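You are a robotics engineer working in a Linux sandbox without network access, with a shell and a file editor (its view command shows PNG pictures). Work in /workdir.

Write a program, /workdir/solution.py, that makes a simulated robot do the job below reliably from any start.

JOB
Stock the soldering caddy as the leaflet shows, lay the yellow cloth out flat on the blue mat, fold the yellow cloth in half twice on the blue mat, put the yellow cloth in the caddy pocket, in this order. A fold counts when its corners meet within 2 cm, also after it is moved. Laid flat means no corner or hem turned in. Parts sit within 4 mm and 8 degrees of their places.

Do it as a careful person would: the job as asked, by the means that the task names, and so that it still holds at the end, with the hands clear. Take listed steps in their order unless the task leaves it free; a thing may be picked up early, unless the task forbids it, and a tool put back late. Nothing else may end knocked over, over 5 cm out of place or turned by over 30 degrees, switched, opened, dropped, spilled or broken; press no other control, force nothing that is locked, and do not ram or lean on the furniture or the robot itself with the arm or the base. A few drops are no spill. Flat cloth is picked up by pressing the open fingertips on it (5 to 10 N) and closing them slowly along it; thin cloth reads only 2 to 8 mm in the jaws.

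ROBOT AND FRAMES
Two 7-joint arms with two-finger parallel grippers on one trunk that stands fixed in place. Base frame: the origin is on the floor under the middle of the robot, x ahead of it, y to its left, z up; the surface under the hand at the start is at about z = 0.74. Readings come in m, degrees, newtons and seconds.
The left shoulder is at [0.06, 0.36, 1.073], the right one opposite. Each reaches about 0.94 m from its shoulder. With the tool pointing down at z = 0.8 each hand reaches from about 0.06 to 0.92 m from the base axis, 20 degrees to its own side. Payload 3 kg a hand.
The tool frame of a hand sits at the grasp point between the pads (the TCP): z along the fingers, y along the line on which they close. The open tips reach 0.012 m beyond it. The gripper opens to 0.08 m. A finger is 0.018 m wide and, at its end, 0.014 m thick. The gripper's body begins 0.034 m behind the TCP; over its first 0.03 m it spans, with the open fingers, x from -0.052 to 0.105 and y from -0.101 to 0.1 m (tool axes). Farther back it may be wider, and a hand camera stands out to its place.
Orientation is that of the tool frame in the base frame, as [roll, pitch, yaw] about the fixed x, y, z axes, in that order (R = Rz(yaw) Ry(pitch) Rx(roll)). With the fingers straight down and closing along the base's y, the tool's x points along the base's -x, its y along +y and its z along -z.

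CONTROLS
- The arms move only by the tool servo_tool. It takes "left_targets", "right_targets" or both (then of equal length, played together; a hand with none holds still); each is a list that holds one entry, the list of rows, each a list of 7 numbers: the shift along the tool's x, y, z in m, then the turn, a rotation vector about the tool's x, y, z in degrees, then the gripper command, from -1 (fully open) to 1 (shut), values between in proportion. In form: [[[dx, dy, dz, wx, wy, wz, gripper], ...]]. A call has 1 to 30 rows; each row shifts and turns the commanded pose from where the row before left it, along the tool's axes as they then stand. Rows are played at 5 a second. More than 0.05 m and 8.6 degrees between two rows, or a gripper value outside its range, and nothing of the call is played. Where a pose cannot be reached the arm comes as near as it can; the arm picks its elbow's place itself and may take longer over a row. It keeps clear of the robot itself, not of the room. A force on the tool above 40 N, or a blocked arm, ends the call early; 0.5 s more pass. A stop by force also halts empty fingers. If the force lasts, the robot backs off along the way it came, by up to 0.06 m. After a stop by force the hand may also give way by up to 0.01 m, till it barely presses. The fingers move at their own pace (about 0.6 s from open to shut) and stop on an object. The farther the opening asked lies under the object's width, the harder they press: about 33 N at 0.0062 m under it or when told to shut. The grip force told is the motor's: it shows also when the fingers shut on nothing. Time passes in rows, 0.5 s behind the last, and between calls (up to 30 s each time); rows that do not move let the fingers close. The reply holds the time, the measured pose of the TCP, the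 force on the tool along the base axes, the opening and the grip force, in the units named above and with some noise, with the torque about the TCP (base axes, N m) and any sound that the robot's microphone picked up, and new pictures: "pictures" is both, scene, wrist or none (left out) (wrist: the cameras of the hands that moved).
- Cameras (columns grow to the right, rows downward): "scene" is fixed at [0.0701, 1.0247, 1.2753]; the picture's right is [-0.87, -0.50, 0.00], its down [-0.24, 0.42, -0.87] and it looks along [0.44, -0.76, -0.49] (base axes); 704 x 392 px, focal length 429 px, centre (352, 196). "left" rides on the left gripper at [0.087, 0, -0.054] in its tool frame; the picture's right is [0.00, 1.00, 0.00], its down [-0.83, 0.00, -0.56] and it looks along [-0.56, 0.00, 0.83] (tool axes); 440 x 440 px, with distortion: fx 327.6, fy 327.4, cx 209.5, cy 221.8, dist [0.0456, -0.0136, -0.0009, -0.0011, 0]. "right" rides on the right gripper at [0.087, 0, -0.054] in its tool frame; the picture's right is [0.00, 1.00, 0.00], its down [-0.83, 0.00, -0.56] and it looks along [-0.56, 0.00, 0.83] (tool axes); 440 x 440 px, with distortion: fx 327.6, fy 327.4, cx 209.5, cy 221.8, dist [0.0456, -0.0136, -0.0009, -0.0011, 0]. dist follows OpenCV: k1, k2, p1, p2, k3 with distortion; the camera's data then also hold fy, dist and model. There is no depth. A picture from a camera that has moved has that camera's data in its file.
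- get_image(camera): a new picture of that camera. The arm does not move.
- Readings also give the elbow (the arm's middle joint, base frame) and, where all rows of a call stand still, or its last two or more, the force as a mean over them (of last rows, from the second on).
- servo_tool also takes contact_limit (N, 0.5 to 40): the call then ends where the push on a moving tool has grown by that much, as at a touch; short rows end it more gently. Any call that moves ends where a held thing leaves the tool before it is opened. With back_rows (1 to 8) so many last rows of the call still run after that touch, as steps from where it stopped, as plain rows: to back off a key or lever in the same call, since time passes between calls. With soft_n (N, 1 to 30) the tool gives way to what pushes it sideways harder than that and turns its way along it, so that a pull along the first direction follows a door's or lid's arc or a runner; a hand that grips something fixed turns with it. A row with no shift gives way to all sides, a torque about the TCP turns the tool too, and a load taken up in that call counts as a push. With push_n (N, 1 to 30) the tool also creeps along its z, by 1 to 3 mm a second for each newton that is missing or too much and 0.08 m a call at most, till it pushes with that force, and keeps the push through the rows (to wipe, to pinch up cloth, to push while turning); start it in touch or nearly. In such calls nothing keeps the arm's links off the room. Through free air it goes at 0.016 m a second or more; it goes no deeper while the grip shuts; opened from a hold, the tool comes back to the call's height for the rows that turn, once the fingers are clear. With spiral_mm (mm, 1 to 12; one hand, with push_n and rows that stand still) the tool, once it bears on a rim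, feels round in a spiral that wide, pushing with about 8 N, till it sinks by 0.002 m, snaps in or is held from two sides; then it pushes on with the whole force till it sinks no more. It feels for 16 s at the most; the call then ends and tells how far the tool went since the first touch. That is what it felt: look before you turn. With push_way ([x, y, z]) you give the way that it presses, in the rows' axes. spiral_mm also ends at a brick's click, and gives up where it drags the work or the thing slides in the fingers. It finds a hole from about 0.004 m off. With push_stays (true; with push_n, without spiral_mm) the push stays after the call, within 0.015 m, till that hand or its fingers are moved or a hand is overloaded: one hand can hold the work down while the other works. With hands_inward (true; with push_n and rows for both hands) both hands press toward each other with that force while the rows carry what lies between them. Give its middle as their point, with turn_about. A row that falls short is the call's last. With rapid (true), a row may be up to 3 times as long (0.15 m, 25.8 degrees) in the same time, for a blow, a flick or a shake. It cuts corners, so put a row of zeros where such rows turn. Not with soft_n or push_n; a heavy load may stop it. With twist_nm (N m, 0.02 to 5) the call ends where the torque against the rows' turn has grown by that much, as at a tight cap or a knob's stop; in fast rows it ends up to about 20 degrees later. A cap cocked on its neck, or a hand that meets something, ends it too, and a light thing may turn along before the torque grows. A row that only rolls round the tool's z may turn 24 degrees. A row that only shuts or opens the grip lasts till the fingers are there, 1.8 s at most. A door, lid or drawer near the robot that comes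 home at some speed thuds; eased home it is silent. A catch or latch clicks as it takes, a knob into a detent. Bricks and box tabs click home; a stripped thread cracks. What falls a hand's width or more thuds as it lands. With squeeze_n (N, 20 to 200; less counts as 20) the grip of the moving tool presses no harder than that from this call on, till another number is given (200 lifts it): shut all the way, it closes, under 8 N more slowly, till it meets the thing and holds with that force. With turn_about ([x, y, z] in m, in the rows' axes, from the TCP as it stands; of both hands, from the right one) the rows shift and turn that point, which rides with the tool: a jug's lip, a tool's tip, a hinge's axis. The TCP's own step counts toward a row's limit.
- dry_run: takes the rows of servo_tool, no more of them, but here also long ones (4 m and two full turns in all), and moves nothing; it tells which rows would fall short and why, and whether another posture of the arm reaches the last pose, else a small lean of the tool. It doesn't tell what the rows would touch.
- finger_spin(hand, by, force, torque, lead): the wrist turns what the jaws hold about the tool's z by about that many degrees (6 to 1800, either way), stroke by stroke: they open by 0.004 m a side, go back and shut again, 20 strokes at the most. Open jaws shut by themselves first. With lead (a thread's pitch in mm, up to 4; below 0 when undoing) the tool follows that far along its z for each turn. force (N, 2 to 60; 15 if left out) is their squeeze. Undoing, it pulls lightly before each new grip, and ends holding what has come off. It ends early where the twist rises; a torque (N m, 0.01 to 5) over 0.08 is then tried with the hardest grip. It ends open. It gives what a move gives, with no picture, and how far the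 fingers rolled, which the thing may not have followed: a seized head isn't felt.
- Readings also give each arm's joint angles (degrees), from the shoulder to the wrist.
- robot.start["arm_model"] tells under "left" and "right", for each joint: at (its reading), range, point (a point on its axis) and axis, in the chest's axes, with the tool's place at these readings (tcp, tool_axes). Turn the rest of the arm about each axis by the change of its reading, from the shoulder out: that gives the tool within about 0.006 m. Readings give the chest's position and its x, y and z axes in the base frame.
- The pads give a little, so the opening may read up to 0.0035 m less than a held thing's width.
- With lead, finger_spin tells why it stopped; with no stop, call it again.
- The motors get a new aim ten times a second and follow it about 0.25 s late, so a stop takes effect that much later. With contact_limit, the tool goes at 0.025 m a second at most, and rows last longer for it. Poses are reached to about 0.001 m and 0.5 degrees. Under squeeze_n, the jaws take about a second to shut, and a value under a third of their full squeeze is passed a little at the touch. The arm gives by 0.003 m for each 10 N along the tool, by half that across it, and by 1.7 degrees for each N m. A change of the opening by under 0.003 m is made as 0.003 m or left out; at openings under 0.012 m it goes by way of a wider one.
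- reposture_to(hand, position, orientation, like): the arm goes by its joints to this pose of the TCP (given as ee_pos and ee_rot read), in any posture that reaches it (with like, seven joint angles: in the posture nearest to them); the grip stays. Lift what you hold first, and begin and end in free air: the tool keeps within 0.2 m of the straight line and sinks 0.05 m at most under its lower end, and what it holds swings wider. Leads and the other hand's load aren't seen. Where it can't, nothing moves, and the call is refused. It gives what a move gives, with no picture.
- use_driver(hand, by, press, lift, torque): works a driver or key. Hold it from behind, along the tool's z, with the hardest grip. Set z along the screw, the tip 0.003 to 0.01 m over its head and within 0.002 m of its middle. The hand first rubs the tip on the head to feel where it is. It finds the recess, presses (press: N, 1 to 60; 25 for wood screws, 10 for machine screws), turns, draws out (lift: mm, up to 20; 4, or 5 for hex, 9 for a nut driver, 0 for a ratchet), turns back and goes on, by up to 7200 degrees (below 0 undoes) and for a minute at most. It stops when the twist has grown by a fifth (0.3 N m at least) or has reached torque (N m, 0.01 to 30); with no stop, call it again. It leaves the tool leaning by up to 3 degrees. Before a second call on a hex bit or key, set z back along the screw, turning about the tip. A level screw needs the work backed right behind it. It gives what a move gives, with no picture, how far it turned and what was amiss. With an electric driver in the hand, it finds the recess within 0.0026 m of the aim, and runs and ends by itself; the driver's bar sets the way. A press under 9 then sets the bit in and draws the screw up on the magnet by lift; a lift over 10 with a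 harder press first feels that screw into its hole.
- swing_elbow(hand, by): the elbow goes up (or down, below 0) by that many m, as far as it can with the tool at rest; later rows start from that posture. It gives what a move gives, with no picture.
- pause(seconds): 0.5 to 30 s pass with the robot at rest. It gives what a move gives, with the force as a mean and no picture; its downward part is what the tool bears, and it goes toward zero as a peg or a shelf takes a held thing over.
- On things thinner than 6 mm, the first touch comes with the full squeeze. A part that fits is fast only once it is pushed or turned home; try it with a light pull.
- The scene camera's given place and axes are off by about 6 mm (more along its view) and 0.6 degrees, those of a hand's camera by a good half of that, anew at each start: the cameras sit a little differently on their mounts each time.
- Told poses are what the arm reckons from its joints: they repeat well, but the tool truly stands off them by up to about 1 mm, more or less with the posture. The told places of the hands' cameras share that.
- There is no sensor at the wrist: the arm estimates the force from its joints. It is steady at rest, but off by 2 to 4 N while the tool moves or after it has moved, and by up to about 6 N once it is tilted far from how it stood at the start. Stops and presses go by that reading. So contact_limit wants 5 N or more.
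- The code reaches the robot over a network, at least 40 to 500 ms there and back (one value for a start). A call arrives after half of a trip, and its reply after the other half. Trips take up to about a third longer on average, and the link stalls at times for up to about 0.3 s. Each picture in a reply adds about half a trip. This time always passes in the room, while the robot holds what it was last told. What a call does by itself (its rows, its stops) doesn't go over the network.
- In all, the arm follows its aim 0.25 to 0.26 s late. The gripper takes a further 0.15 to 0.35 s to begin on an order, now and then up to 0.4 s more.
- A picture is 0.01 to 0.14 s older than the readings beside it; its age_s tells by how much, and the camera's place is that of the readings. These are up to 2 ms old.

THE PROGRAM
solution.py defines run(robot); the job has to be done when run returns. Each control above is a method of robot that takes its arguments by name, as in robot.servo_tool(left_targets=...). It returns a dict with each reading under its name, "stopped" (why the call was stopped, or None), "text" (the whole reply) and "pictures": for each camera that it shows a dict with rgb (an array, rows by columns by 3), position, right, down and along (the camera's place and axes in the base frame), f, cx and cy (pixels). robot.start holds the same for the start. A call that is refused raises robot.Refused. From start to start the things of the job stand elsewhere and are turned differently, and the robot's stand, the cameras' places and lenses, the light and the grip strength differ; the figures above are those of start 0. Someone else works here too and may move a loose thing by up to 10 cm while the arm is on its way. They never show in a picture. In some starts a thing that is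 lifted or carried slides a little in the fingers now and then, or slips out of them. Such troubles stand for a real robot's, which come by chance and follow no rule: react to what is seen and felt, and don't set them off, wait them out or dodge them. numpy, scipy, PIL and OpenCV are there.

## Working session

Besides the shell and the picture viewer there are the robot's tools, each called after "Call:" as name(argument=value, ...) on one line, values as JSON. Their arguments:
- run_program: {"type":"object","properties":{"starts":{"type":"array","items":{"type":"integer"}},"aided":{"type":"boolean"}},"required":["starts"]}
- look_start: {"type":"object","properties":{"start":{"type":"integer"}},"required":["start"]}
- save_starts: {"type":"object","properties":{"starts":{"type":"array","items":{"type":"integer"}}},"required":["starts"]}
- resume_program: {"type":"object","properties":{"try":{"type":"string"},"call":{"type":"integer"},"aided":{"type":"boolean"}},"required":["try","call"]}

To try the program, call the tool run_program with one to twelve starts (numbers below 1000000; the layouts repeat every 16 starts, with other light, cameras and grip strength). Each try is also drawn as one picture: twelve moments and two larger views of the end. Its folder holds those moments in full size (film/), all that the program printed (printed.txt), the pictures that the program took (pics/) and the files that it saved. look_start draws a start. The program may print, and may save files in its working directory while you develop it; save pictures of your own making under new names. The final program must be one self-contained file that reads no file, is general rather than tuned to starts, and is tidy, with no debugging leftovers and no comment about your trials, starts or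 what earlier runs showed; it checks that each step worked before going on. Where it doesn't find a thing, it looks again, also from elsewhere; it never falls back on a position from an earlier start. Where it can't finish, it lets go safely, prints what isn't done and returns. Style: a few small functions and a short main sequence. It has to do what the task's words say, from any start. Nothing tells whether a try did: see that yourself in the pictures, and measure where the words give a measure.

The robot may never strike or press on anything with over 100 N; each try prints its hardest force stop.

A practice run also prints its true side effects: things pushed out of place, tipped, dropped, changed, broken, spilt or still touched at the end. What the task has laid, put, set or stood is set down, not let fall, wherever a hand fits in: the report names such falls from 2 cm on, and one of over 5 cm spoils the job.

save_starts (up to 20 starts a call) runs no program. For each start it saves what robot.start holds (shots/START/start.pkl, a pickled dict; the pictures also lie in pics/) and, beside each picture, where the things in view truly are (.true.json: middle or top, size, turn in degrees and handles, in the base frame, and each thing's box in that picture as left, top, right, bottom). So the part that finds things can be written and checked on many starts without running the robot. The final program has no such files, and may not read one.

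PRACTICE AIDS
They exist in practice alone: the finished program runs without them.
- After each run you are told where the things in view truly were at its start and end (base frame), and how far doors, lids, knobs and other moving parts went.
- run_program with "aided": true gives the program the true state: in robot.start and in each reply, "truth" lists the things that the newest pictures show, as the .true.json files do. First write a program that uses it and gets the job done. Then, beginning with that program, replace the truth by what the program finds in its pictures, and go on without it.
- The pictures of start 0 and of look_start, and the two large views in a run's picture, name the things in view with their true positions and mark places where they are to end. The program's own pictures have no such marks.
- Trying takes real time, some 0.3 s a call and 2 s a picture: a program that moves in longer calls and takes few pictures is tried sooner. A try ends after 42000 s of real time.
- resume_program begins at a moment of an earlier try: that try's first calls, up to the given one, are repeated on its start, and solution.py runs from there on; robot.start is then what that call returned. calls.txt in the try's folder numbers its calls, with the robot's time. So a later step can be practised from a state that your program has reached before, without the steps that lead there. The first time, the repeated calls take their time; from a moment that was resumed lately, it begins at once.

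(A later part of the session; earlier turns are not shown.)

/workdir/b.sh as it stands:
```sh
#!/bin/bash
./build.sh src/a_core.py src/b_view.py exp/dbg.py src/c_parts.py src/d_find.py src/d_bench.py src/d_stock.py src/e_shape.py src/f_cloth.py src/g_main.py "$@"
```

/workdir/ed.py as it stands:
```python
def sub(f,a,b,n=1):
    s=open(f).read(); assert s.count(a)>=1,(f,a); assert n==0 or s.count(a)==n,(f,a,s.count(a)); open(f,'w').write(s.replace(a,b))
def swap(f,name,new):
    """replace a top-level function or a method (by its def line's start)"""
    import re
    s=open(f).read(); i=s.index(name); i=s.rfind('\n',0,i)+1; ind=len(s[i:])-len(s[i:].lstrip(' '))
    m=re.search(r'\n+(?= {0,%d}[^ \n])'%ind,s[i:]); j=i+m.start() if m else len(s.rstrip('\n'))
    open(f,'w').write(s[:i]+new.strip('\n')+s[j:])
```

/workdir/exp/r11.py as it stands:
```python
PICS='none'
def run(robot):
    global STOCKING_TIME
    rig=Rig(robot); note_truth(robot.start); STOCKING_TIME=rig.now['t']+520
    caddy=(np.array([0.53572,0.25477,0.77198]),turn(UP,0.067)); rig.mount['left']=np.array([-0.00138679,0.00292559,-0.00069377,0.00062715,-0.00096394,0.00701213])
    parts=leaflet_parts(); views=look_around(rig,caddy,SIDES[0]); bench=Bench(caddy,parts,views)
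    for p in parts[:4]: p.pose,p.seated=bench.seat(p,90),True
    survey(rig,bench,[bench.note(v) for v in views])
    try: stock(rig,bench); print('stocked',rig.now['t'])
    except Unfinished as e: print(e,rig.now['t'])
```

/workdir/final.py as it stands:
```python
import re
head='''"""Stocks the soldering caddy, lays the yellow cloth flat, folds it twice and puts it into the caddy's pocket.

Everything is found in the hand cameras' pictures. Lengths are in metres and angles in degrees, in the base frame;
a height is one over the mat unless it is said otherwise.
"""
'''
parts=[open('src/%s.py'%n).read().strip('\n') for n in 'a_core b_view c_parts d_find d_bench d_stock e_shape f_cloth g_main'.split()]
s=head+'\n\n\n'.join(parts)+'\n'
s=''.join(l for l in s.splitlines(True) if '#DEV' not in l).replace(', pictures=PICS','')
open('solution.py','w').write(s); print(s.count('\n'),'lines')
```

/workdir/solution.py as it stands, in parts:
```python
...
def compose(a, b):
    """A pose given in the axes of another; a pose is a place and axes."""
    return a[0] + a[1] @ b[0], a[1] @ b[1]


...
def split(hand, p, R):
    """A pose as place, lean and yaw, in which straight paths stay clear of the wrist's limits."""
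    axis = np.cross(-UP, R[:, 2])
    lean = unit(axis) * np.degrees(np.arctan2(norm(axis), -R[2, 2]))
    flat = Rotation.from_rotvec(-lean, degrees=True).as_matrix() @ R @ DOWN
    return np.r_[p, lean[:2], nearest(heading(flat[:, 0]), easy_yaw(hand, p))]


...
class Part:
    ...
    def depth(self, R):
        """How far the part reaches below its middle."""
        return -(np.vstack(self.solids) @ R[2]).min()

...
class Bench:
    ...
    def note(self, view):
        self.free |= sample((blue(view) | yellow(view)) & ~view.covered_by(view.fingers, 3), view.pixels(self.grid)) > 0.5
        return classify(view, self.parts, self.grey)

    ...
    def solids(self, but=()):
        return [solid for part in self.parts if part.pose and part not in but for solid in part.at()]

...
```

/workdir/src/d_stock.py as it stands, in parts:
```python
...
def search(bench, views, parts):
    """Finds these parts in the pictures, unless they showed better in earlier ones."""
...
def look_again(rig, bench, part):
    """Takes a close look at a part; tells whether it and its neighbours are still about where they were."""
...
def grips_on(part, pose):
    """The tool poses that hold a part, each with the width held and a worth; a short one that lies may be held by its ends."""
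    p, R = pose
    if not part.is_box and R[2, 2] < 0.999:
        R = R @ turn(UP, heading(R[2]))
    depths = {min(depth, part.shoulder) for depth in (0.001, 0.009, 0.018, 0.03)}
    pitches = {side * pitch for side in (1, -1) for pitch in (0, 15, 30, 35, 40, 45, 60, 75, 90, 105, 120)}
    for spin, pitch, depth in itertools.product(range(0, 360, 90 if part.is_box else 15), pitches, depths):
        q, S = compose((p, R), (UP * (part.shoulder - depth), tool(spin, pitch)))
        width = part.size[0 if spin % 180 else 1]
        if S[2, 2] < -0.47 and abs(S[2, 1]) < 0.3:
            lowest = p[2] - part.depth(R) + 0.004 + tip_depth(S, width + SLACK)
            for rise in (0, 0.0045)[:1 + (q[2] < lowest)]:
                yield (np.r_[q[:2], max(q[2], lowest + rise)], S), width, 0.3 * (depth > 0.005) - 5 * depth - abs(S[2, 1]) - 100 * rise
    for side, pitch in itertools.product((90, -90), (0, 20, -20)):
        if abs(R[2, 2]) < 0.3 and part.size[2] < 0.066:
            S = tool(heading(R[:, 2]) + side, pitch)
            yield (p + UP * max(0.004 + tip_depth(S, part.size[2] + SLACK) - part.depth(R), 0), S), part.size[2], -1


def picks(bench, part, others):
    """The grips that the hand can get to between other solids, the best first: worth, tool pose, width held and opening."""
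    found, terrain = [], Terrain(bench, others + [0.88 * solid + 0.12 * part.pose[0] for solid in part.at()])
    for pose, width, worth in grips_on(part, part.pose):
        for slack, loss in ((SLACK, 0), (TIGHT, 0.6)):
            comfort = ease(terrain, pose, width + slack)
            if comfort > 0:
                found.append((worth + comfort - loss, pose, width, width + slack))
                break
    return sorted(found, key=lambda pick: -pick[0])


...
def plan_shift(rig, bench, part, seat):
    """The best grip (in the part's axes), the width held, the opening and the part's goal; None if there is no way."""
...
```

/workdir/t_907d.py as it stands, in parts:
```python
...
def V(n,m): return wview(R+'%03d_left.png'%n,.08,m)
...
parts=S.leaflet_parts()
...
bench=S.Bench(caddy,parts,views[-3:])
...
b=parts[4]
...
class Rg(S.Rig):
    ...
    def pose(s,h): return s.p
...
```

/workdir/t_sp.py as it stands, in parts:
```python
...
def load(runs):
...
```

```bash
cd /workdir; cat > /tmp/e.py <<'EOF'
from ed import *
sub('src/d_stock.py','abs(S[2, 1]) < 0.3:','abs(S[2, 1]) < 0.48:')
EOF
PYTHONPATH=. python3 /tmp/e.py; python3 final.py; python3 t_907d.py x | cut -c1-260; cp final_v1.py solution.py
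```

```text
1988 lines
(122, 124, 127) 0.47 [0.405 0.318 0.765] up in own axes [0.423 0.843 0.332] grips 156 [np.float64(0.048)] picks 1 plan (array([  0.419,   0.299,   0.779,  43.163,  12.087, -37.521]), np.float64(0.048), array([0.435, 0.59 , 0.766]), array([0., 0., 1.]))
     [   0.41     0.312    0.774   51.457   25.387 -213.623] 0.048 room -0.0060 reach 0.160 ease -9.00
     [   0.414    0.305    0.778   51.457   25.387 -213.623] 0.048 room -0.0060 reach 0.168 ease -9.00
     [   0.405    0.318    0.774   51.457   25.387 -213.623] 0.048 room -0.0060 reach 0.154 ease -9.00
     [   0.41     0.312    0.779   43.163   12.087 -217.521] 0.048 room -0.0060 reach 0.119 ease -9.00
     [   0.419    0.299    0.775   43.163   12.087 -217.521] 0.048 room -0.0060 reach 0.133 ease -9.00
     [   0.405    0.318    0.779   43.163   12.087 -217.521] 0.048 room -0.0060 reach 0.112 ease -9.00
     [   0.414    0.305    0.775   40.148    7.853 -218.74 ] 0.048 room -0.0060 reach 0.111 ease -9.00
     [   0.419    0.299    0.779   40.148    7.853 -218.74 ] 0.048 room -0.0060 reach 0.117 ease -9.00
     [   0.41     0.312    0.774   37.019    3.715 -219.93 ] 0.048 room -0.0060 reach 0.087 ease -9.00
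     [   0.414    0.305    0.779   37.019    3.715 -219.93 ] 0.048 room -0.0060 reach 0.095 ease -9.00
     [   0.405    0.318    0.774   37.019    3.715 -219.93 ] 0.048 room -0.0060 reach 0.081 ease -9.00
     [   0.41     0.312    0.779   33.783   -0.329 -221.094] 0.048 room -0.0060 reach 0.071 ease -9.00
     [   0.419    0.299    0.774   33.783   -0.329 -221.094] 0.048 room -0.0060 reach 0.084 ease -9.00
     [   0.405    0.318    0.779   33.783   -0.329 -221.094] 0.048 room -0.0060 reach 0.064 ease -9.00
     [   0.414    0.305    0.773   23.47   -11.906 -224.487] 0.048 room -0.0010 reach 0.026 ease -9.00
     [   0.405    0.318    0.773   23.47   -11.906 -224.487] 0.048 room -0.0010 reach 0.013 ease -9.00
     [   0.41     0.312    0.777   12.315  -22.646 -227.817] 0.048 room -0.0010 reach -0.030 ease -9.00
     [   0.419    0.299    0.773   12.315  -22.646 -227.817] 0.048 room -0.0010 reach -0.017 ease -9.00
     [   0.41     0.312    0.774    0.363  -32.513 -231.195] 0.048 room -0.0010 reach -0.073 ease -9.00
     [   0.414    0.305    0.779    0.363  -32.513 -231.195] 0.048 room -0.0010 reach -0.067 ease -9.00
     [   0.405    0.318    0.774    0.363  -32.513 -231.195] 0.048 room -0.0010 reach -0.079 ease -9.00
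     [  0.41    0.312   0.779 -12.382 -41.424 125.263] 0.048 room -0.0010 reach -0.103 ease -9.00
     [  0.419   0.299   0.775 -12.382 -41.424 125.263] 0.048 room -0.0010 reach -0.093 ease -9.00
     [  0.405   0.318   0.779 -12.382 -41.424 125.263] 0.048 room -0.0010 reach -0.107 ease -9.00
     [  0.414   0.305   0.774 -25.951 -49.233 121.418] 0.048 room -0.0060 reach -0.112 ease -9.00
     [  0.419   0.299   0.779 -25.951 -49.233 121.418] 0.048 room -0.0060 reach -0.109 ease -9.00
     [  0.41    0.312   0.774 -25.951 -49.233 -58.582] 0.048 room -0.0060 reach -0.116 ease -9.00
     [  0.414   0.305   0.779 -25.951 -49.233 -58.582] 0.048 room -0.0060 reach -0.112 ease -9.00
     [  0.405   0.318   0.774 -25.951 -49.233 -58.582] 0.048 room -0.0060 reach -0.119 ease -9.00
     [  0.41    0.312   0.779 -12.382 -41.424 -54.737] 0.048 room -0.0010 reach -0.103 ease -9.00
     [  0.419   0.299   0.775 -12.382 -41.424 -54.737] 0.048 room -0.0010 reach -0.093 ease -9.00
     [  0.405   0.318   0.779 -12.382 -41.424 -54.737] 0.048 room -0.0016 reach -0.107 ease -9.00
     [  0.414   0.305   0.774   0.363 -32.513 -51.195] 0.048 room -0.0010 reach -0.067 ease -9.00
     [  0.419   0.299   0.779   0.363 -32.513 -51.195] 0.048 room -0.0010 reach -0.061 ease -9.00
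     [  0.41    0.312   0.773  12.315 -22.646 -47.817] 0.048 room -0.0010 reach -0.030 ease -9.00
     [  0.414   0.305   0.777  12.315 -22.646 -47.817] 0.048 room -0.0010 reach -0.024 ease -9.00
     [  0.405   0.318   0.777  12.315 -22.646 -47.817] 0.048 room -0.0010 reach -0.036 ease -9.00
     [  0.414   0.305   0.773  23.47  -11.906 -44.487] 0.048 room -0.0010 reach 0.026 ease -9.00
     [  0.405   0.318   0.773  23.47  -11.906 -44.487] 0.048 room -0.0010 reach 0.013 ease -9.00
     [  0.41    0.312   0.779  33.783  -0.329 -41.094] 0.048 room -0.0010 reach 0.071 ease -9.00
     [  0.419   0.299   0.774  33.783  -0.329 -41.094] 0.048 room -0.0010 reach 0.084 ease -9.00
     [  0.405   0.318   0.779  33.783  -0.329 -41.094] 0.048 room -0.0010 reach 0.064 ease -9.00
     [  0.414   0.305   0.774  37.019   3.715 -39.93 ] 0.048 room -0.0010 reach 0.095 ease -9.00
     [  0.419   0.299   0.779  37.019   3.715 -39.93 ] 0.048 room -0.0010 reach 0.101 ease -9.00
     [  0.41    0.312   0.775  40.148   7.853 -38.74 ] 0.048 room -0.0010 reach 0.103 ease -9.00
     [  0.414   0.305   0.779  40.148   7.853 -38.74 ] 0.048 room -0.0010 reach 0.111 ease -9.00
     [  0.405   0.318   0.775  40.148   7.853 -38.74 ] 0.048 room -0.0010 reach 0.097 ease -9.00
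     [  0.41    0.312   0.779  43.163  12.087 -37.521] 0.048 room -0.0010 reach 0.119 ease -9.00
     [  0.419   0.299   0.775  43.163  12.087 -37.521] 0.048 room -0.0060 reach 0.133 ease -9.00
     [  0.405   0.318   0.779  43.163  12.087 -37.521] 0.048 room -0.0010 reach 0.112 ease -9.00
     [  0.414   0.305   0.774  51.457  25.387 -33.623] 0.048 room -0.0060 reach 0.168 ease -9.00
     [  0.419   0.299   0.778  51.457  25.387 -33.623] 0.048 room -0.0060 reach 0.174 ease -9.00
(163, 166, 168) 0.35 [0.407 0.316 0.759] up in own axes [-0.  1.  0.] grips 150 [np.float64(0.048), np.float64(0.052)] picks 0 plan None
(184, 188, 190) 0.32 [0.408 0.318 0.759] up in own axes [ 0.  1. -0.] grips 150 [np.float64(0.048), np.float64(0.052)] picks 0 plan None
(291, 293, 295) 0.37 [0.406 0.318 0.762] up in own axes [0.194 0.928 0.318] grips 132 [np.float64(0.048)] picks 13 plan (array([  0.411,   0.311,   0.773,  34.408,  15.006, -47.885]), np.float64(0.048), array([0.435, 0.59 , 0.766]), array([0., 0., 1.]))
(367, 369, 371) 0.32 [0.408 0.317 0.759] up in own axes [-0.  1.  0.] grips 150 [np.float64(0.048), np.float64(0.052)] picks 0 plan None
(438, 440, 442) 0.36 [0.406 0.318 0.763] up in own axes [0.232 0.92  0.317] grips 136 [np.float64(0.048)] picks 23 plan (array([  0.411,   0.312,   0.77 ,  35.441,  13.996, -46.33 ]), np.float64(0.048), array([0.455, 0.53 , 0.766]), array([0., 0., 1.]))
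```

```bash
cd /workdir; sed -i 's/+520/+400/' exp/r11.py; ./b.sh exp/r11.py
```

```text
2094 solution.py
```

Call:
resume_program(try="057_start907", call=103, aided=true)

```text
start 907: the program ran to its end; ended at 599 s after 240 calls; force stops 1, the hardest at 40 N; side effects: none; picture: runs/059_start907/film.png
truly, at the start (base frame, m): cleaner bottle middle [0.631, 0.436, 0.796], turned -90.0 degrees; flux bottle middle [0.69, 0.359, 0.78], turned -88.0 degrees; solder paste jar middle [0.58, 0.371, 0.772], turned -48.0 degrees; solder tube middle [0.55, 0.483, 0.779], turned 134.0 degrees; tip tinner pot middle [0.501, 0.413, 0.767], turned -70.0 degrees; solder mask bottle middle [0.352, 0.442, 0.752], turned -89.0 degrees; swab box middle [0.447, 0.486, 0.778], turned -11.0 degrees; braid box middle [0.38, 0.337, 0.772], turned 28.0 degrees; yellow cloth middle [0.539, -0.233, 0.762], its own corners [[0.631, -0.21, 0.741], [0.572, -0.283, 0.741], [0.487, -0.229, 0.743], [0.583, -0.169, 0.744]], 20% lying open; blue mat top [0.745, 0.145, 0.74], turned 90.0 degrees; caddy pocket top [0.535, 0.091, 0.754], turned -90.0 degrees; soldering caddy middle [0.535, 0.154, 0.761], turned -90.0 degrees; caddy board middle [0.535, 0.22, 0.75], turned -90.0 degrees; caddy leaflet middle [0.837, 0.224, 0.873], turned -91.0 degrees
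truly, at the end (base frame, m): cleaner bottle middle [0.614, 0.286, 0.8], turned -90.0 degrees; flux bottle middle [0.561, 0.225, 0.794], turned -87.0 degrees; solder paste jar middle [0.575, 0.67, 0.762], turned -49.0 degrees; solder tube middle [0.562, 0.286, 0.793], turned 134.0 degrees; tip tinner pot middle [0.633, 0.59, 0.757], turned -70.0 degrees; solder mask bottle middle [0.435, 0.59, 0.752], turned -89.0 degrees; swab box middle [0.613, 0.224, 0.792], turned 90.0 degrees; braid box middle [0.394, 0.33, 0.757], turned 0.0 degrees; yellow cloth middle [0.539, -0.233, 0.762], its own corners [[0.631, -0.21, 0.741], [0.572, -0.283, 0.741], [0.487, -0.229, 0.743], [0.583, -0.169, 0.744]], 20% lying open; caddy pocket top [0.535, 0.091, 0.754], turned -90.0 degrees; brown carton left bottom flap middle [0.435, -0.72, 0.748], turned to 0.0 degrees (shut 90.0, open 0.0); logger box middle [0.475, -0.56, 0.76], turned -87.0 degrees; brown carton left wall middle [0.515, -0.72, 0.748], turned to 2.0 degrees (shut 90.0, open 0.0); brown carton front bottom flap middle [0.431, -0.755, 0.742], turned to 0.0 degrees (shut 90.0, open 0.0); brown carton middle [0.515, -0.755, 0.742], turned -90.0 degrees; brown carton left top flap middle [0.595, -0.72, 0.748], turned to 0.0 degrees (shut 90.0, open 0.0)
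truly, parts that move: brown carton left bottom flap turns from 90 (shut) to 0 (open) degrees: 0 at the start, 0 to 0 on the way, 0 at the end; brown carton left wall turns from 90 (shut) to 0 (open) degrees: 2 at the start, 2 to 2 on the way, 2 at the end; brown carton front bottom flap turns from 90 (shut) to 0 (open) degrees: 0 at the start, 0 to 0 on the way, 0 at the end; brown carton left top flap turns from 90 (shut) to 0 (open) degrees: 0 at the start, 0 to 0 on the way, 0 at the end
not in the caddy: braid box, mask bottle, tinner pot, paste jar 598.9
```

```bash
cd /workdir; cp final_v1.py solution.py; cut -c1-170 runs/059_start907/log.txt | grep -v "top \|in hand\|held" | head -90
```

```text
   braid box survey 0.48 at [0.405, 0.318, 0.764] tilt 72 err [1.0, -0.4, -1.5] true tilt 70
   mask bottle survey 0.72 at [0.351, 0.441, 0.752] tilt 90 err [-1.1, -0.8, -0.0] true tilt 90
   tinner pot survey 0.73 at [0.502, 0.413, 0.768] tilt 0 err [0.7, -0.3, 0.5] true tilt 0
   paste jar survey 0.84 at [0.581, 0.371, 0.772] tilt 0 err [0.7, -0.4, 0.0] true tilt 0
== braid box t 184.3 real 14
   braid box again 0.43 moved [0.4 0.4 0.5] gone [] at [0.405, 0.318, 0.765] tilt 71 err [1.4, -0.0, -1.0] true tilt 70
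  plan braid box 2.39 1 15 pick [0.419, 0.298, 0.779, 43.418, 11.996, -37.333] 0.0010 put [0.435, 0.595, 0.793, -25.981, -15.0, -60.0] 0.1532 w [0.048, 0.06]
   braid box again 0.63 moved [-0.3 -0.2 -0.6] gone [] at [0.405, 0.318, 0.764] tilt 71 err [1.1, -0.3, -1.6] true tilt 70
  gripped 0.0480 t 202.1 real 33 | l [0.418, 0.2976, 0.7789] F [-1.9, -1.2, 1.0] w 0.0324
   braid box survey 0.50 at [0.395, 0.33, 0.757] tilt 94 err [3.0, -0.2, -0.5] true tilt 88
   mask bottle survey 0.71 at [0.351, 0.441, 0.752] tilt 90 err [-1.3, -1.0, -0.0] true tilt 90
   tinner pot survey 0.70 at [0.502, 0.413, 0.768] tilt 0 err [0.8, -0.3, 0.5] true tilt 0
   paste jar survey 0.81 at [0.581, 0.371, 0.772] tilt 0 err [0.8, -0.4, 0.0] true tilt 0
== braid box t 221.9 real 58
   braid box again 0.46 moved [-1.  -0.  -1.3] gone [] at [0.394, 0.33, 0.755] tilt 90 err [2.0, -0.2, -1.8] true tilt 88
  plan braid box 2.53 27 11 pick [0.395, 0.322, 0.775, 56.792, -6.353, -74.934] 0.0060 put [0.431, 0.609, 0.774, -30.311, -17.5, -60.0] 0.1370 w [0.048, 0.06]
  unwind left [-9.1, -7.7, 39.9, 154.9, -49.8, 69.8, -11.0] [-24.6, -10.8, 55.6, 155.4, -47.0, 67.0, -13.2]
   braid box again 0.47 moved [ 0.1  0.3 -0.2] gone [] at [0.394, 0.33, 0.755] tilt 88 err [2.1, 0.1, -2.0] true tilt 88
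  STOP 242.9 stopped in row 3 (left hand): the force on the tool changed by as much as was asked; the c
  unwind left [-34.2, -18.6, 28.3, 134.8, 16.2, 73.5, 25.8] [-2.4, -16.3, -1.3, 135.2, 7.6, 71.7, 33.1]
   braid box survey 0.39 at [0.394, 0.33, 0.756] tilt 91 err [1.6, -1.0, -1.3] true tilt 88
   mask bottle survey 0.81 at [0.351, 0.441, 0.752] tilt 90 err [-0.6, -0.7, -0.0] true tilt 90
   tinner pot survey 0.66 at [0.502, 0.413, 0.768] tilt 0 err [0.5, -0.3, 0.5] true tilt 0
   paste jar survey 0.85 at [0.581, 0.371, 0.772] tilt 0 err [0.6, -0.3, 0.0] true tilt 0
  FURTHER ['braid box']
== braid box t 271.4 real 110
   braid box again 0.50 moved [ 0.3 -0.3 -0.2] gone [] at [0.394, 0.33, 0.755] tilt 86 err [1.9, -1.3, -1.6] true tilt 88
  plan braid box 2.69 29 37 pick [0.394, 0.33, 0.773, 57.539, -4.764, -75.869] 0.0060 put [0.431, 0.606, 0.767, -25.981, -15.0, -60.0] 0.1274 w [0.048, 0.06]
  unwind left [-7.4, -7.3, 36.9, 154.5, -50.0, 70.8, -13.1] [-22.2, -9.5, 51.9, 154.7, -47.8, 68.7, -14.8]
   braid box again 0.45 moved [-0.3  0.2 -0.4] gone [] at [0.394, 0.33, 0.755] tilt 88 err [1.6, -1.1, -2.0] true tilt 88
  STOP 286.4 stopped in row 3 (left hand): the force on the tool changed by as much as was asked; the c
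   braid box survey 0.47 at [0.394, 0.329, 0.752] tilt 93 err [1.4, -1.0, -4.5] true tilt 89
   mask bottle survey 0.81 at [0.352, 0.441, 0.752] tilt 90 err [0.1, -0.9, 0.0] true tilt 90
   tinner pot survey 0.66 at [0.502, 0.413, 0.768] tilt 0 err [0.7, -0.3, 0.5] true tilt 0
   paste jar survey 0.82 at [0.581, 0.371, 0.772] tilt 0 err [0.8, -0.4, 0.0] true tilt 0
== braid box t 300.9 real 143
   braid box again 0.50 moved [-0.   0.4  0.7] gone [] at [0.394, 0.329, 0.753] tilt 91 err [1.4, -0.6, -3.8] true tilt 89
  plan braid box 2.58 19 11 pick [0.395, 0.321, 0.771, 57.227, -4.442, -77.384] 0.0010 put [0.43, 0.607, 0.774, -30.311, -17.5, -60.0] 0.1334 w [0.048, 0.06]
  unwind left [-35.2, -12.2, 66.3, 154.0, -43.6, 67.4, -18.2] [-20.6, -7.5, 51.4, 153.4, -47.4, 70.7, -15.1]
   braid box again 0.57 moved [-0.5  0.6  1.5] gone [] at [0.394, 0.33, 0.755] tilt 87 err [0.9, 0.0, -2.3] true tilt 89
  STOP 317.2 stopped in row 3 (left hand): the force on the tool changed by as much as was asked; the c
   braid box survey 0.52 at [0.396, 0.33, 0.757] tilt 95 err [3.3, -1.0, 0.3] true tilt 88
   mask bottle survey 0.71 at [0.351, 0.441, 0.752] tilt 90 err [-0.9, -0.9, -0.0] true tilt 90
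   tinner pot survey 0.70 at [0.502, 0.413, 0.768] tilt 0 err [0.8, -0.4, 0.5] true tilt 0
   paste jar survey 0.82 at [0.581, 0.371, 0.772] tilt 0 err [0.8, -0.5, 0.0] true tilt 0
== braid box t 333.8 real 179
   braid box again 0.43 moved [-1.2 -0.1 -1.6] gone [] at [0.395, 0.33, 0.756] tilt 91 err [2.1, -1.1, -1.3] true tilt 88
  plan braid box 3.17 18 200 pick [0.396, 0.322, 0.771, 33.031, -13.846, -78.808] 0.0010 put [0.441, 0.582, 0.764, 29.834, 3.15, -83.972] 0.0783 w [0.048, 0.06]
  unwind left [-19.9, -28.6, 42.4, 168.0, -30.3, 35.3, -34.5] [1.1, -22.6, 18.3, 166.4, -45.7, 41.7, -24.0]
   braid box again 0.73 moved [-0.2  0.2 -0.5] gone [] at [0.395, 0.33, 0.755] tilt 92 err [1.9, -1.0, -1.8] true tilt 88
  STOP 353.3 stopped in row 3 (left hand): the force on the tool changed by as much as was asked; the c
   braid box survey 0.42 at [0.394, 0.329, 0.755] tilt 89 err [1.4, -0.7, -1.6] true tilt 89
   mask bottle survey 0.79 at [0.351, 0.441, 0.752] tilt 90 err [-0.7, -0.7, -0.0] true tilt 90
   tinner pot survey 0.65 at [0.502, 0.413, 0.768] tilt 0 err [0.5, -0.3, 0.5] true tilt 0
   paste jar survey 0.84 at [0.58, 0.371, 0.772] tilt 0 err [0.5, -0.2, 0.0] true tilt 0
== braid box t 365.8 real 216
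   braid box again 0.56 moved [0.2 0.1 0.1] gone [] at [0.395, 0.329, 0.755] tilt 89 err [1.6, -0.6, -1.5] true tilt 89
  plan braid box 3.02 20 209 pick [0.395, 0.329, 0.771, 30.205, -15.598, -82.294] 0.0054 put [0.44, 0.592, 0.764, 25.256, 16.19, -57.338] 0.0879 w [0.048, 0.06]
   braid box again 0.75 moved [-0.2 -0.  -0.5] gone [] at [0.394, 0.329, 0.755] tilt 89 err [1.4, -0.6, -2.0] true tilt 89
  STOP 382.9 stopped in row 3 (left hand): the force on the tool changed by as much as was asked; the c
   braid box survey 0.42 at [0.396, 0.329, 0.753] tilt 92 err [1.7, -1.4, -3.6] true tilt 90
   mask bottle survey 0.81 at [0.352, 0.441, 0.752] tilt 90 err [-0.1, -0.7, -0.0] true tilt 90
   tinner pot survey 0.68 at [0.502, 0.413, 0.768] tilt 0 err [0.7, -0.3, 0.5] true tilt 0
   paste jar survey 0.80 at [0.581, 0.371, 0.772] tilt 0 err [0.8, -0.2, 0.0] true tilt 0
== braid box t 396.6 real 251
   braid box again 0.54 moved [-0.1  0.4  0.8] gone [] at [0.396, 0.329, 0.754] tilt 91 err [1.6, -1.0, -2.8] true tilt 90
  plan braid box 3.04 19 209 pick [0.396, 0.329, 0.77, 32.024, -15.502, -82.904] 0.0050 put [0.439, 0.592, 0.764, 25.412, 15.944, -57.895] 0.0883 w [0.048, 0.06]
   braid box again 0.72 moved [-0.4 -0.1 -0. ] gone [] at [0.395, 0.329, 0.754] tilt 91 err [1.3, -1.0, -2.8] true tilt 90
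  STOP 413.2 stopped in row 3 (left hand): the force on the tool changed by as much as was asked; the c
   braid box survey 0.48 at [0.397, 0.329, 0.757] tilt 95 err [3.1, -0.6, 0.4] true tilt 90
   mask bottle survey 0.72 at [0.351, 0.441, 0.752] tilt 90 err [-1.2, -0.7, -0.0] true tilt 90
   tinner pot survey 0.71 at [0.502, 0.413, 0.768] tilt 0 err [0.8, -0.2, 0.5] true tilt 0
   paste jar survey 0.82 at [0.581, 0.371, 0.772] tilt 0 err [0.7, -0.3, 0.0] true tilt 0
== braid box t 429.8 real 287
   braid box again 0.40 moved [0.5 0.1 1.6] gone [] at [0.398, 0.33, 0.759] tilt 90 err [3.6, -0.4, 2.0] true tilt 90
  plan braid box 4.03 5 68 pick [0.398, 0.33, 0.766, 0.0, -0.0, -0.214] 0.0186 put [0.435, 0.59, 0.756, 0.0, -0.0, -0.214] 0.0770 w [0.052, 0.064]
   braid box again 0.44 moved [-2.   0.3 -5.8] gone [] at [0.396, 0.33, 0.753] tilt 90 err [1.5, -0.1, -3.8] true tilt 90
== braid box t 441.8 real 301
   braid box again 0.40 moved [ 0.2 -0.7  2.6] gone [] at [0.396, 0.329, 0.756] tilt 92 err [1.7, -0.8, -1.2] true tilt 90
== mask bottle t 444.8 real 306
   mask bottle again 0.84 moved [ 1.   0.2 -0. ] gone [] at [0.352, 0.442, 0.752] tilt 90 err [-0.2, -0.5, -0.0] true tilt 90
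  plan mask bottle 4.71 65 216 pick [0.349, 0.441, 0.758, -0.23, 14.998, 0.879] 0.0430 put [0.432, 0.59, 0.758, -0.23, 14.998, 0.879] 0.0539 w [0.024, 0.036]
   mask bottle again 0.88 moved [-0.3 -0.2  0. ] gone [] at [0.352, 0.441, 0.752] tilt 90 err [-0.5, -0.6, -0.0] true tilt 90
  gripped 0.0240 t 460.9 real 323 | l [0.3487, 0.4417, 0.7584] F [-2.3, -1.6, -0.2] w 0.023
  STOP 468.0 stopped in row 3 (left hand): the force on the tool changed by as much as was asked; the c
  down 0.0032 t 468.0 real 334 | l [0.4324, 0.5895, 0.7581] F [-1.6, -2.2, 0.6] w 0.023
== braid box t 471.6 real 337
   braid box again 0.51 moved [ 2.  -0.   3.2] gone [] at [0.398, 0.329, 0.759] tilt 90 err [3.7, -0.8, 2.0] true tilt 90
  plan braid box 4.03 5 56 pick [0.398, 0.329, 0.766, 0.0, -0.0, -0.283] 0.0186 put [0.575, 0.63, 0.756, 0.0, -0.0, -0.283] 0.0910 w [0.052, 0.064]
   braid box again 0.42 moved [-2.4  0.5 -3. ] gone [] at [0.395, 0.33, 0.756] tilt 91 err [1.3, -0.3, -1.0] true tilt 90
```

```bash
cd /workdir; cut -c1-170 runs/059_start907/log.txt | grep -v "top \|in hand\|held" | tail -n +91 | grep -v "survey" | head -40; cat > /tmp/e.py <<'EOF'
from ed import *
f='src/d_stock.py'
sub(f,'''    for side, pitch in itertools.product((90, -90), (0, 20, -20)):''','''    for side, pitch, rise in itertools.product((90, -90), (0, 20, -20), (0, 0.009)):''')
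sub(f,'''- part.depth(R), 0), S), part.size[2], -1
''','''- part.depth(R), rise), S), part.size[2], -1 - 50 * rise
''')
sub(f,'''    return sorted(found, key=lambda pick: -pick[0])''','''    level = [pick for pick in found if abs(pick[1][1][2, 1]) < 0.3]
    return sorted(level or found, key=lambda pick: -pick[0])''')
EOF
PYTHONPATH=. python3 /tmp/e.py; python3 final.py; python3 lint.py
cat > t_907e.py <<'EOF'
exec(open('/workdir/t_907d.py').read().split('for ns,close')[0])
R='/workdir/runs/059_start907/pics/'
ns=sorted(int(os.path.basename(f).split('_')[0]) for f in glob.glob(R+'*left.png')); print(ns)
import re
hi=[n for n in ns if json.load(open(R+'%03d_left.json'%n))['position'][2]>1.13]
runs=[ns[i:i+4] for i in range(len(ns)-3) if all(n in hi for n in ns[i:i+3]) and ns[i-1] not in hi]
for r in runs[:9]:
    vs=[bench.note(V(n,mount)) for n in r[:3]]
    for p in parts[4:]: p.pose,p.support,p.sure=None,0,0
    S.search(bench,vs,parts[4:]); s0=b.support
    v=V(r[3],mount); rig=Rg(v.tool); rig.view=lambda h:v
    if r[3] not in hi: S.look_again(rig,bench,b)
    ch=S.picks(bench,b,bench.solids([b])); plan=S.plan_shift(rig,bench,b,True)
    print(r,'%.2f'%s0,b.pose[0],'up',b.pose[1][2],'picks',len(ch),'plan',plan and (S.split('left',*S.compose(b.pose,plan[0])),plan[1],plan[3][0],plan[3][1][2]))
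EOF
python3 t_907e.py | cut -c1-260; cp final_v1.py solution.py
```

```text
== braid box t 477.7 real 345
   braid box again 0.55 moved [ 0.5 -0.5 -0. ] gone [] at [0.396, 0.329, 0.756] tilt 93 err [1.8, -0.8, -1.0] true tilt 90
== tinner pot t 479.8 real 350
  plan tinner pot 5.34 440 200 pick [0.502, 0.413, 0.776, 0.0, -0.0, 0.0] 0.0224 put [0.635, 0.59, 0.766, 0.0, -0.0, 0.0] 0.0955 w [0.045, 0.057]
   tinner pot again 0.57 moved [-0.3  0.1  0. ] gone [] at [0.501, 0.413, 0.768] tilt 0 err [0.5, -0.1, 0.5] true tilt 0
  gripped 0.0450 t 491.6 real 361 | l [0.5021, 0.4128, 0.7759] F [-1.9, -0.5, -0.1] w 0.0451
  STOP 498.7 stopped in row 3 (left hand): the force on the tool changed by as much as was asked; the c
  down 0.0027 t 498.7 real 372 | l [0.6352, 0.5902, 0.7657] F [0.1, -0.7, 0.1] w 0.0451
== braid box t 502.3 real 375
   braid box again 0.50 moved [1.9 0.4 3. ] gone [] at [0.398, 0.33, 0.759] tilt 90 err [3.7, -0.4, 2.0] true tilt 90
  plan braid box 4.03 5 60 pick [0.398, 0.33, 0.766, 0.0, -0.0, -0.033] 0.0182 put [0.535, 0.53, 0.756, 0.0, -0.0, -0.033] 0.0170 w [0.052, 0.064]
   braid box again 0.43 moved [-2.5  0.1 -3. ] gone [] at [0.395, 0.33, 0.756] tilt 91 err [1.2, -0.3, -1.0] true tilt 90
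== braid box t 509.2 real 384
   braid box again 0.46 moved [ 0.7 -0.5  0.1] gone [] at [0.396, 0.329, 0.756] tilt 93 err [1.9, -0.8, -0.9] true tilt 90
== paste jar t 511.4 real 388
  plan paste jar 5.34 240 219 pick [0.581, 0.371, 0.785, 0.0, 0.0, -90.0] 0.0200 put [0.575, 0.67, 0.775, 0.0, -0.0, -90.0] 0.0517 w [0.034, 0.046]
   paste jar again 0.80 moved [ 0.1 -0.2  0. ] gone [] at [0.581, 0.371, 0.772] tilt 0 err [0.9, -0.5, 0.0] true tilt 0
  gripped 0.0340 t 524.7 real 402 | l [0.5803, 0.3703, 0.7851] F [-2.0, -0.1, 0.6] w 0.0338
  STOP 532.3 stopped in row 3 (left hand): the force on the tool changed by as much as was asked; the c
  down 0.0030 t 532.3 real 414 | l [0.5755, 0.6696, 0.775] F [-1.6, -0.8, -0.3] w 0.0338
== braid box t 535.7 real 417
   braid box again 0.50 moved [1.8 0.3 2.9] gone [] at [0.398, 0.329, 0.759] tilt 90 err [3.7, -0.6, 2.0] true tilt 90
  plan braid box 4.03 5 57 pick [0.398, 0.329, 0.766, 0.0, -0.0, -0.194] 0.0186 put [0.535, 0.53, 0.756, 0.0, -0.0, -0.194] 0.0170 w [0.052, 0.064]
   braid box again 0.47 moved [-2.4  0.4 -6.1] gone [] at [0.395, 0.33, 0.753] tilt 90 err [1.3, -0.2, -4.1] true tilt 90
== braid box t 552.8 real 440
   braid box again 0.41 moved [-0.4 -0.4 -1.9] gone [] at [0.395, 0.329, 0.756] tilt 90 err [1.4, -0.8, -1.4] true tilt 90
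  plan braid box 2.63 7 74 pick [0.396, 0.321, 0.772, -30.653, -20.698, -94.974] 0.0010 put [0.442, 0.662, 0.765, -29.995, -0.557, -88.937] 0.0184 w [0.048, 0.06]
   braid box again 0.58 moved [-0.2  0.1  0.3] gone [] at [0.395, 0.329, 0.756] tilt 90 err [1.2, -0.7, -1.2] true tilt 90
  STOP 570.3 stopped in row 3 (left hand): the force on the tool passed its limit at 40 N (the readings
  FURTHER ['braid box', 'paste jar']
1989 lines
unused globals []
unused methods []
unused attrs set()
twice []
long []
dev ['log(', 'log('] False
[129, 132, 134, 137, 139, 143, 153, 155, 158, 160, 165, 174, 176, 179, 183, 185, 187, 189, 194, 202, 205, 207, 209, 213, 222, 224, 227, 229, 233, 242, 244, 246, 249, 252, 260, 263, 265, 267, 270, 279, 281, 283, 286, 289, 291, 293, 296, 304, 310, 313, 315, 318,
[153, 155, 158, 160] 0.50 [0.394 0.33  0.755] up [0.297 0.955 0.001] picks 33 plan (array([  0.395,   0.322,   0.774,  56.419,  -6.012, -75.289]), np.float64(0.048), array([0.435, 0.59 , 0.766]), array([0., 0., 1.]))
[174, 176, 179, 183] 0.39 [0.394 0.33  0.756] up [ 0.33   0.944 -0.014] picks 4 plan (array([ 0.394,  0.33 ,  0.765, -0.   , -0.   ,  5.091]), np.float64(0.052), array([0.435, 0.59 , 0.749]), array([-0.,  1., -0.]))
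[202, 205, 207, 209] 0.47 [0.394 0.329 0.753] up [ 0.247  0.969 -0.026] picks 15 plan (array([  0.394,   0.329,   0.767,  32.809, -10.051, -80.994]), np.float64(0.048), array([0.435, 0.59 , 0.749]), array([ 0.,  1., -0.]))
[222, 224, 227, 229] 0.51 [0.395 0.33  0.756] up [ 0.326  0.945 -0.012] picks 4 plan (array([0.395, 0.33 , 0.765, 0.   , 0.   , 6.063]), np.float64(0.052), array([0.435, 0.59 , 0.749]), array([0., 1., 0.]))
[242, 244, 246, 249] 0.40 [0.395 0.329 0.755] up [0.319 0.948 0.018] picks 4 plan (array([ 0.395,  0.329,  0.764, -0.   ,  0.   ,  2.451]), np.float64(0.052), array([0.435, 0.59 , 0.749]), array([0., 1., 0.]))
[260, 263, 265, 267] 0.42 [0.396 0.329 0.754] up [ 0.309  0.951 -0.013] picks 2 plan (array([  0.396,   0.329,   0.763,   0.765, -19.985,   2.192]), np.float64(0.052), array([0.435, 0.59 , 0.749]), array([-0.,  1.,  0.]))
[279, 281, 283, 286] 0.48 [0.396 0.329 0.756] up [ 0.382  0.923 -0.038] picks 5 plan (array([ 0.396,  0.329,  0.765, -0.   , -0.   ,  2.115]), np.float64(0.052), array([0.435, 0.59 , 0.749]), array([ 0.,  1., -0.]))
[361, 363, 365, 367] 0.42 [0.395 0.329 0.756] up [0.384 0.923 0.003] picks 4 plan (array([0.395, 0.329, 0.765, 0.   , 0.   , 1.155]), np.float64(0.052), array([0.535, 0.53 , 0.749]), array([-0.,  1.,  0.]))
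[379, 381, 383, 386] 0.36 [0.397 0.33  0.759] up [-0.  1.  0.] picks 10 plan (array([ 0.397,  0.33 ,  0.766, -0.   , -0.   , -3.522]), np.float64(0.052), array([0.535, 0.53 , 0.749]), array([-0.,  1.,  0.]))
```

```bash
cd /workdir; ./b.sh exp/r11.py
```

```text
2095 solution.py
```

Call:
resume_program(try="057_start907", call=103, aided=true)

```text
start 907: the program ran to its end; ended at 589 s after 242 calls; force stops 0; side effects: caddy mask on the floor; picture: runs/060_start907/film.png
truly, at the start (base frame, m): cleaner bottle middle [0.631, 0.436, 0.796], turned -90.0 degrees; flux bottle middle [0.69, 0.359, 0.78], turned -88.0 degrees; solder paste jar middle [0.58, 0.371, 0.772], turned -48.0 degrees; solder tube middle [0.55, 0.483, 0.779], turned 134.0 degrees; tip tinner pot middle [0.501, 0.413, 0.767], turned -70.0 degrees; solder mask bottle middle [0.352, 0.442, 0.752], turned -89.0 degrees; swab box middle [0.447, 0.486, 0.778], turned -11.0 degrees; braid box middle [0.38, 0.337, 0.772], turned 28.0 degrees; yellow cloth middle [0.539, -0.233, 0.762], its own corners [[0.631, -0.21, 0.741], [0.572, -0.283, 0.741], [0.487, -0.229, 0.743], [0.583, -0.169, 0.744]], 20% lying open; blue mat top [0.745, 0.145, 0.74], turned 90.0 degrees; caddy pocket top [0.535, 0.091, 0.754], turned -90.0 degrees; soldering caddy middle [0.535, 0.154, 0.761], turned -90.0 degrees; caddy board middle [0.535, 0.22, 0.75], turned -90.0 degrees; caddy leaflet middle [0.837, 0.224, 0.873], turned -91.0 degrees
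truly, at the end (base frame, m): cleaner bottle middle [0.613, 0.286, 0.8], turned -90.0 degrees; flux bottle middle [0.561, 0.225, 0.794], turned -87.0 degrees; solder paste jar middle [0.635, 0.59, 0.762], turned -48.0 degrees; solder tube middle [0.562, 0.286, 0.793], turned 134.0 degrees; tip tinner pot middle [0.595, 0.671, 0.757], turned -70.0 degrees; swab box middle [0.613, 0.223, 0.792], turned 90.0 degrees; braid box middle [0.513, 0.224, 0.78], turned 90.0 degrees; yellow cloth middle [0.539, -0.233, 0.762], its own corners [[0.631, -0.21, 0.741], [0.572, -0.283, 0.741], [0.487, -0.229, 0.743], [0.583, -0.169, 0.744]], 20% lying open; caddy pocket top [0.535, 0.091, 0.754], turned -90.0 degrees; brown carton left bottom flap middle [0.435, -0.72, 0.748], turned to 0.0 degrees (shut 90.0, open 0.0); logger box middle [0.475, -0.56, 0.76], turned -87.0 degrees; brown carton left wall middle [0.515, -0.72, 0.748], turned to 2.0 degrees (shut 90.0, open 0.0); brown carton front bottom flap middle [0.431, -0.755, 0.742], turned to 0.0 degrees (shut 90.0, open 0.0); brown carton middle [0.515, -0.755, 0.742], turned -90.0 degrees; brown carton left top flap middle [0.595, -0.72, 0.748], turned to 0.0 degrees (shut 90.0, open 0.0); brown carton front top flap middle [0.599, -0.755, 0.742], turned to 0.0 degrees (shut 90.0, open 0.0)
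truly, parts that move: brown carton left bottom flap turns from 90 (shut) to 0 (open) degrees: 0 at the start, 0 to 0 on the way, 0 at the end; brown carton left wall turns from 90 (shut) to 0 (open) degrees: 2 at the start, 2 to 2 on the way, 2 at the end; brown carton front bottom flap turns from 90 (shut) to 0 (open) degrees: 0 at the start, 0 to 0 on the way, 0 at the end; brown carton left top flap turns from 90 (shut) to 0 (open) degrees: 0 at the start, 0 to 0 on the way, 0 at the end; brown carton front top flap turns from 90 (shut) to 0 (open) degrees: 0 at the start, 0 to 0 on the way, 0 at the end
not in the caddy: mask bottle, tinner pot, paste jar 588.4
```

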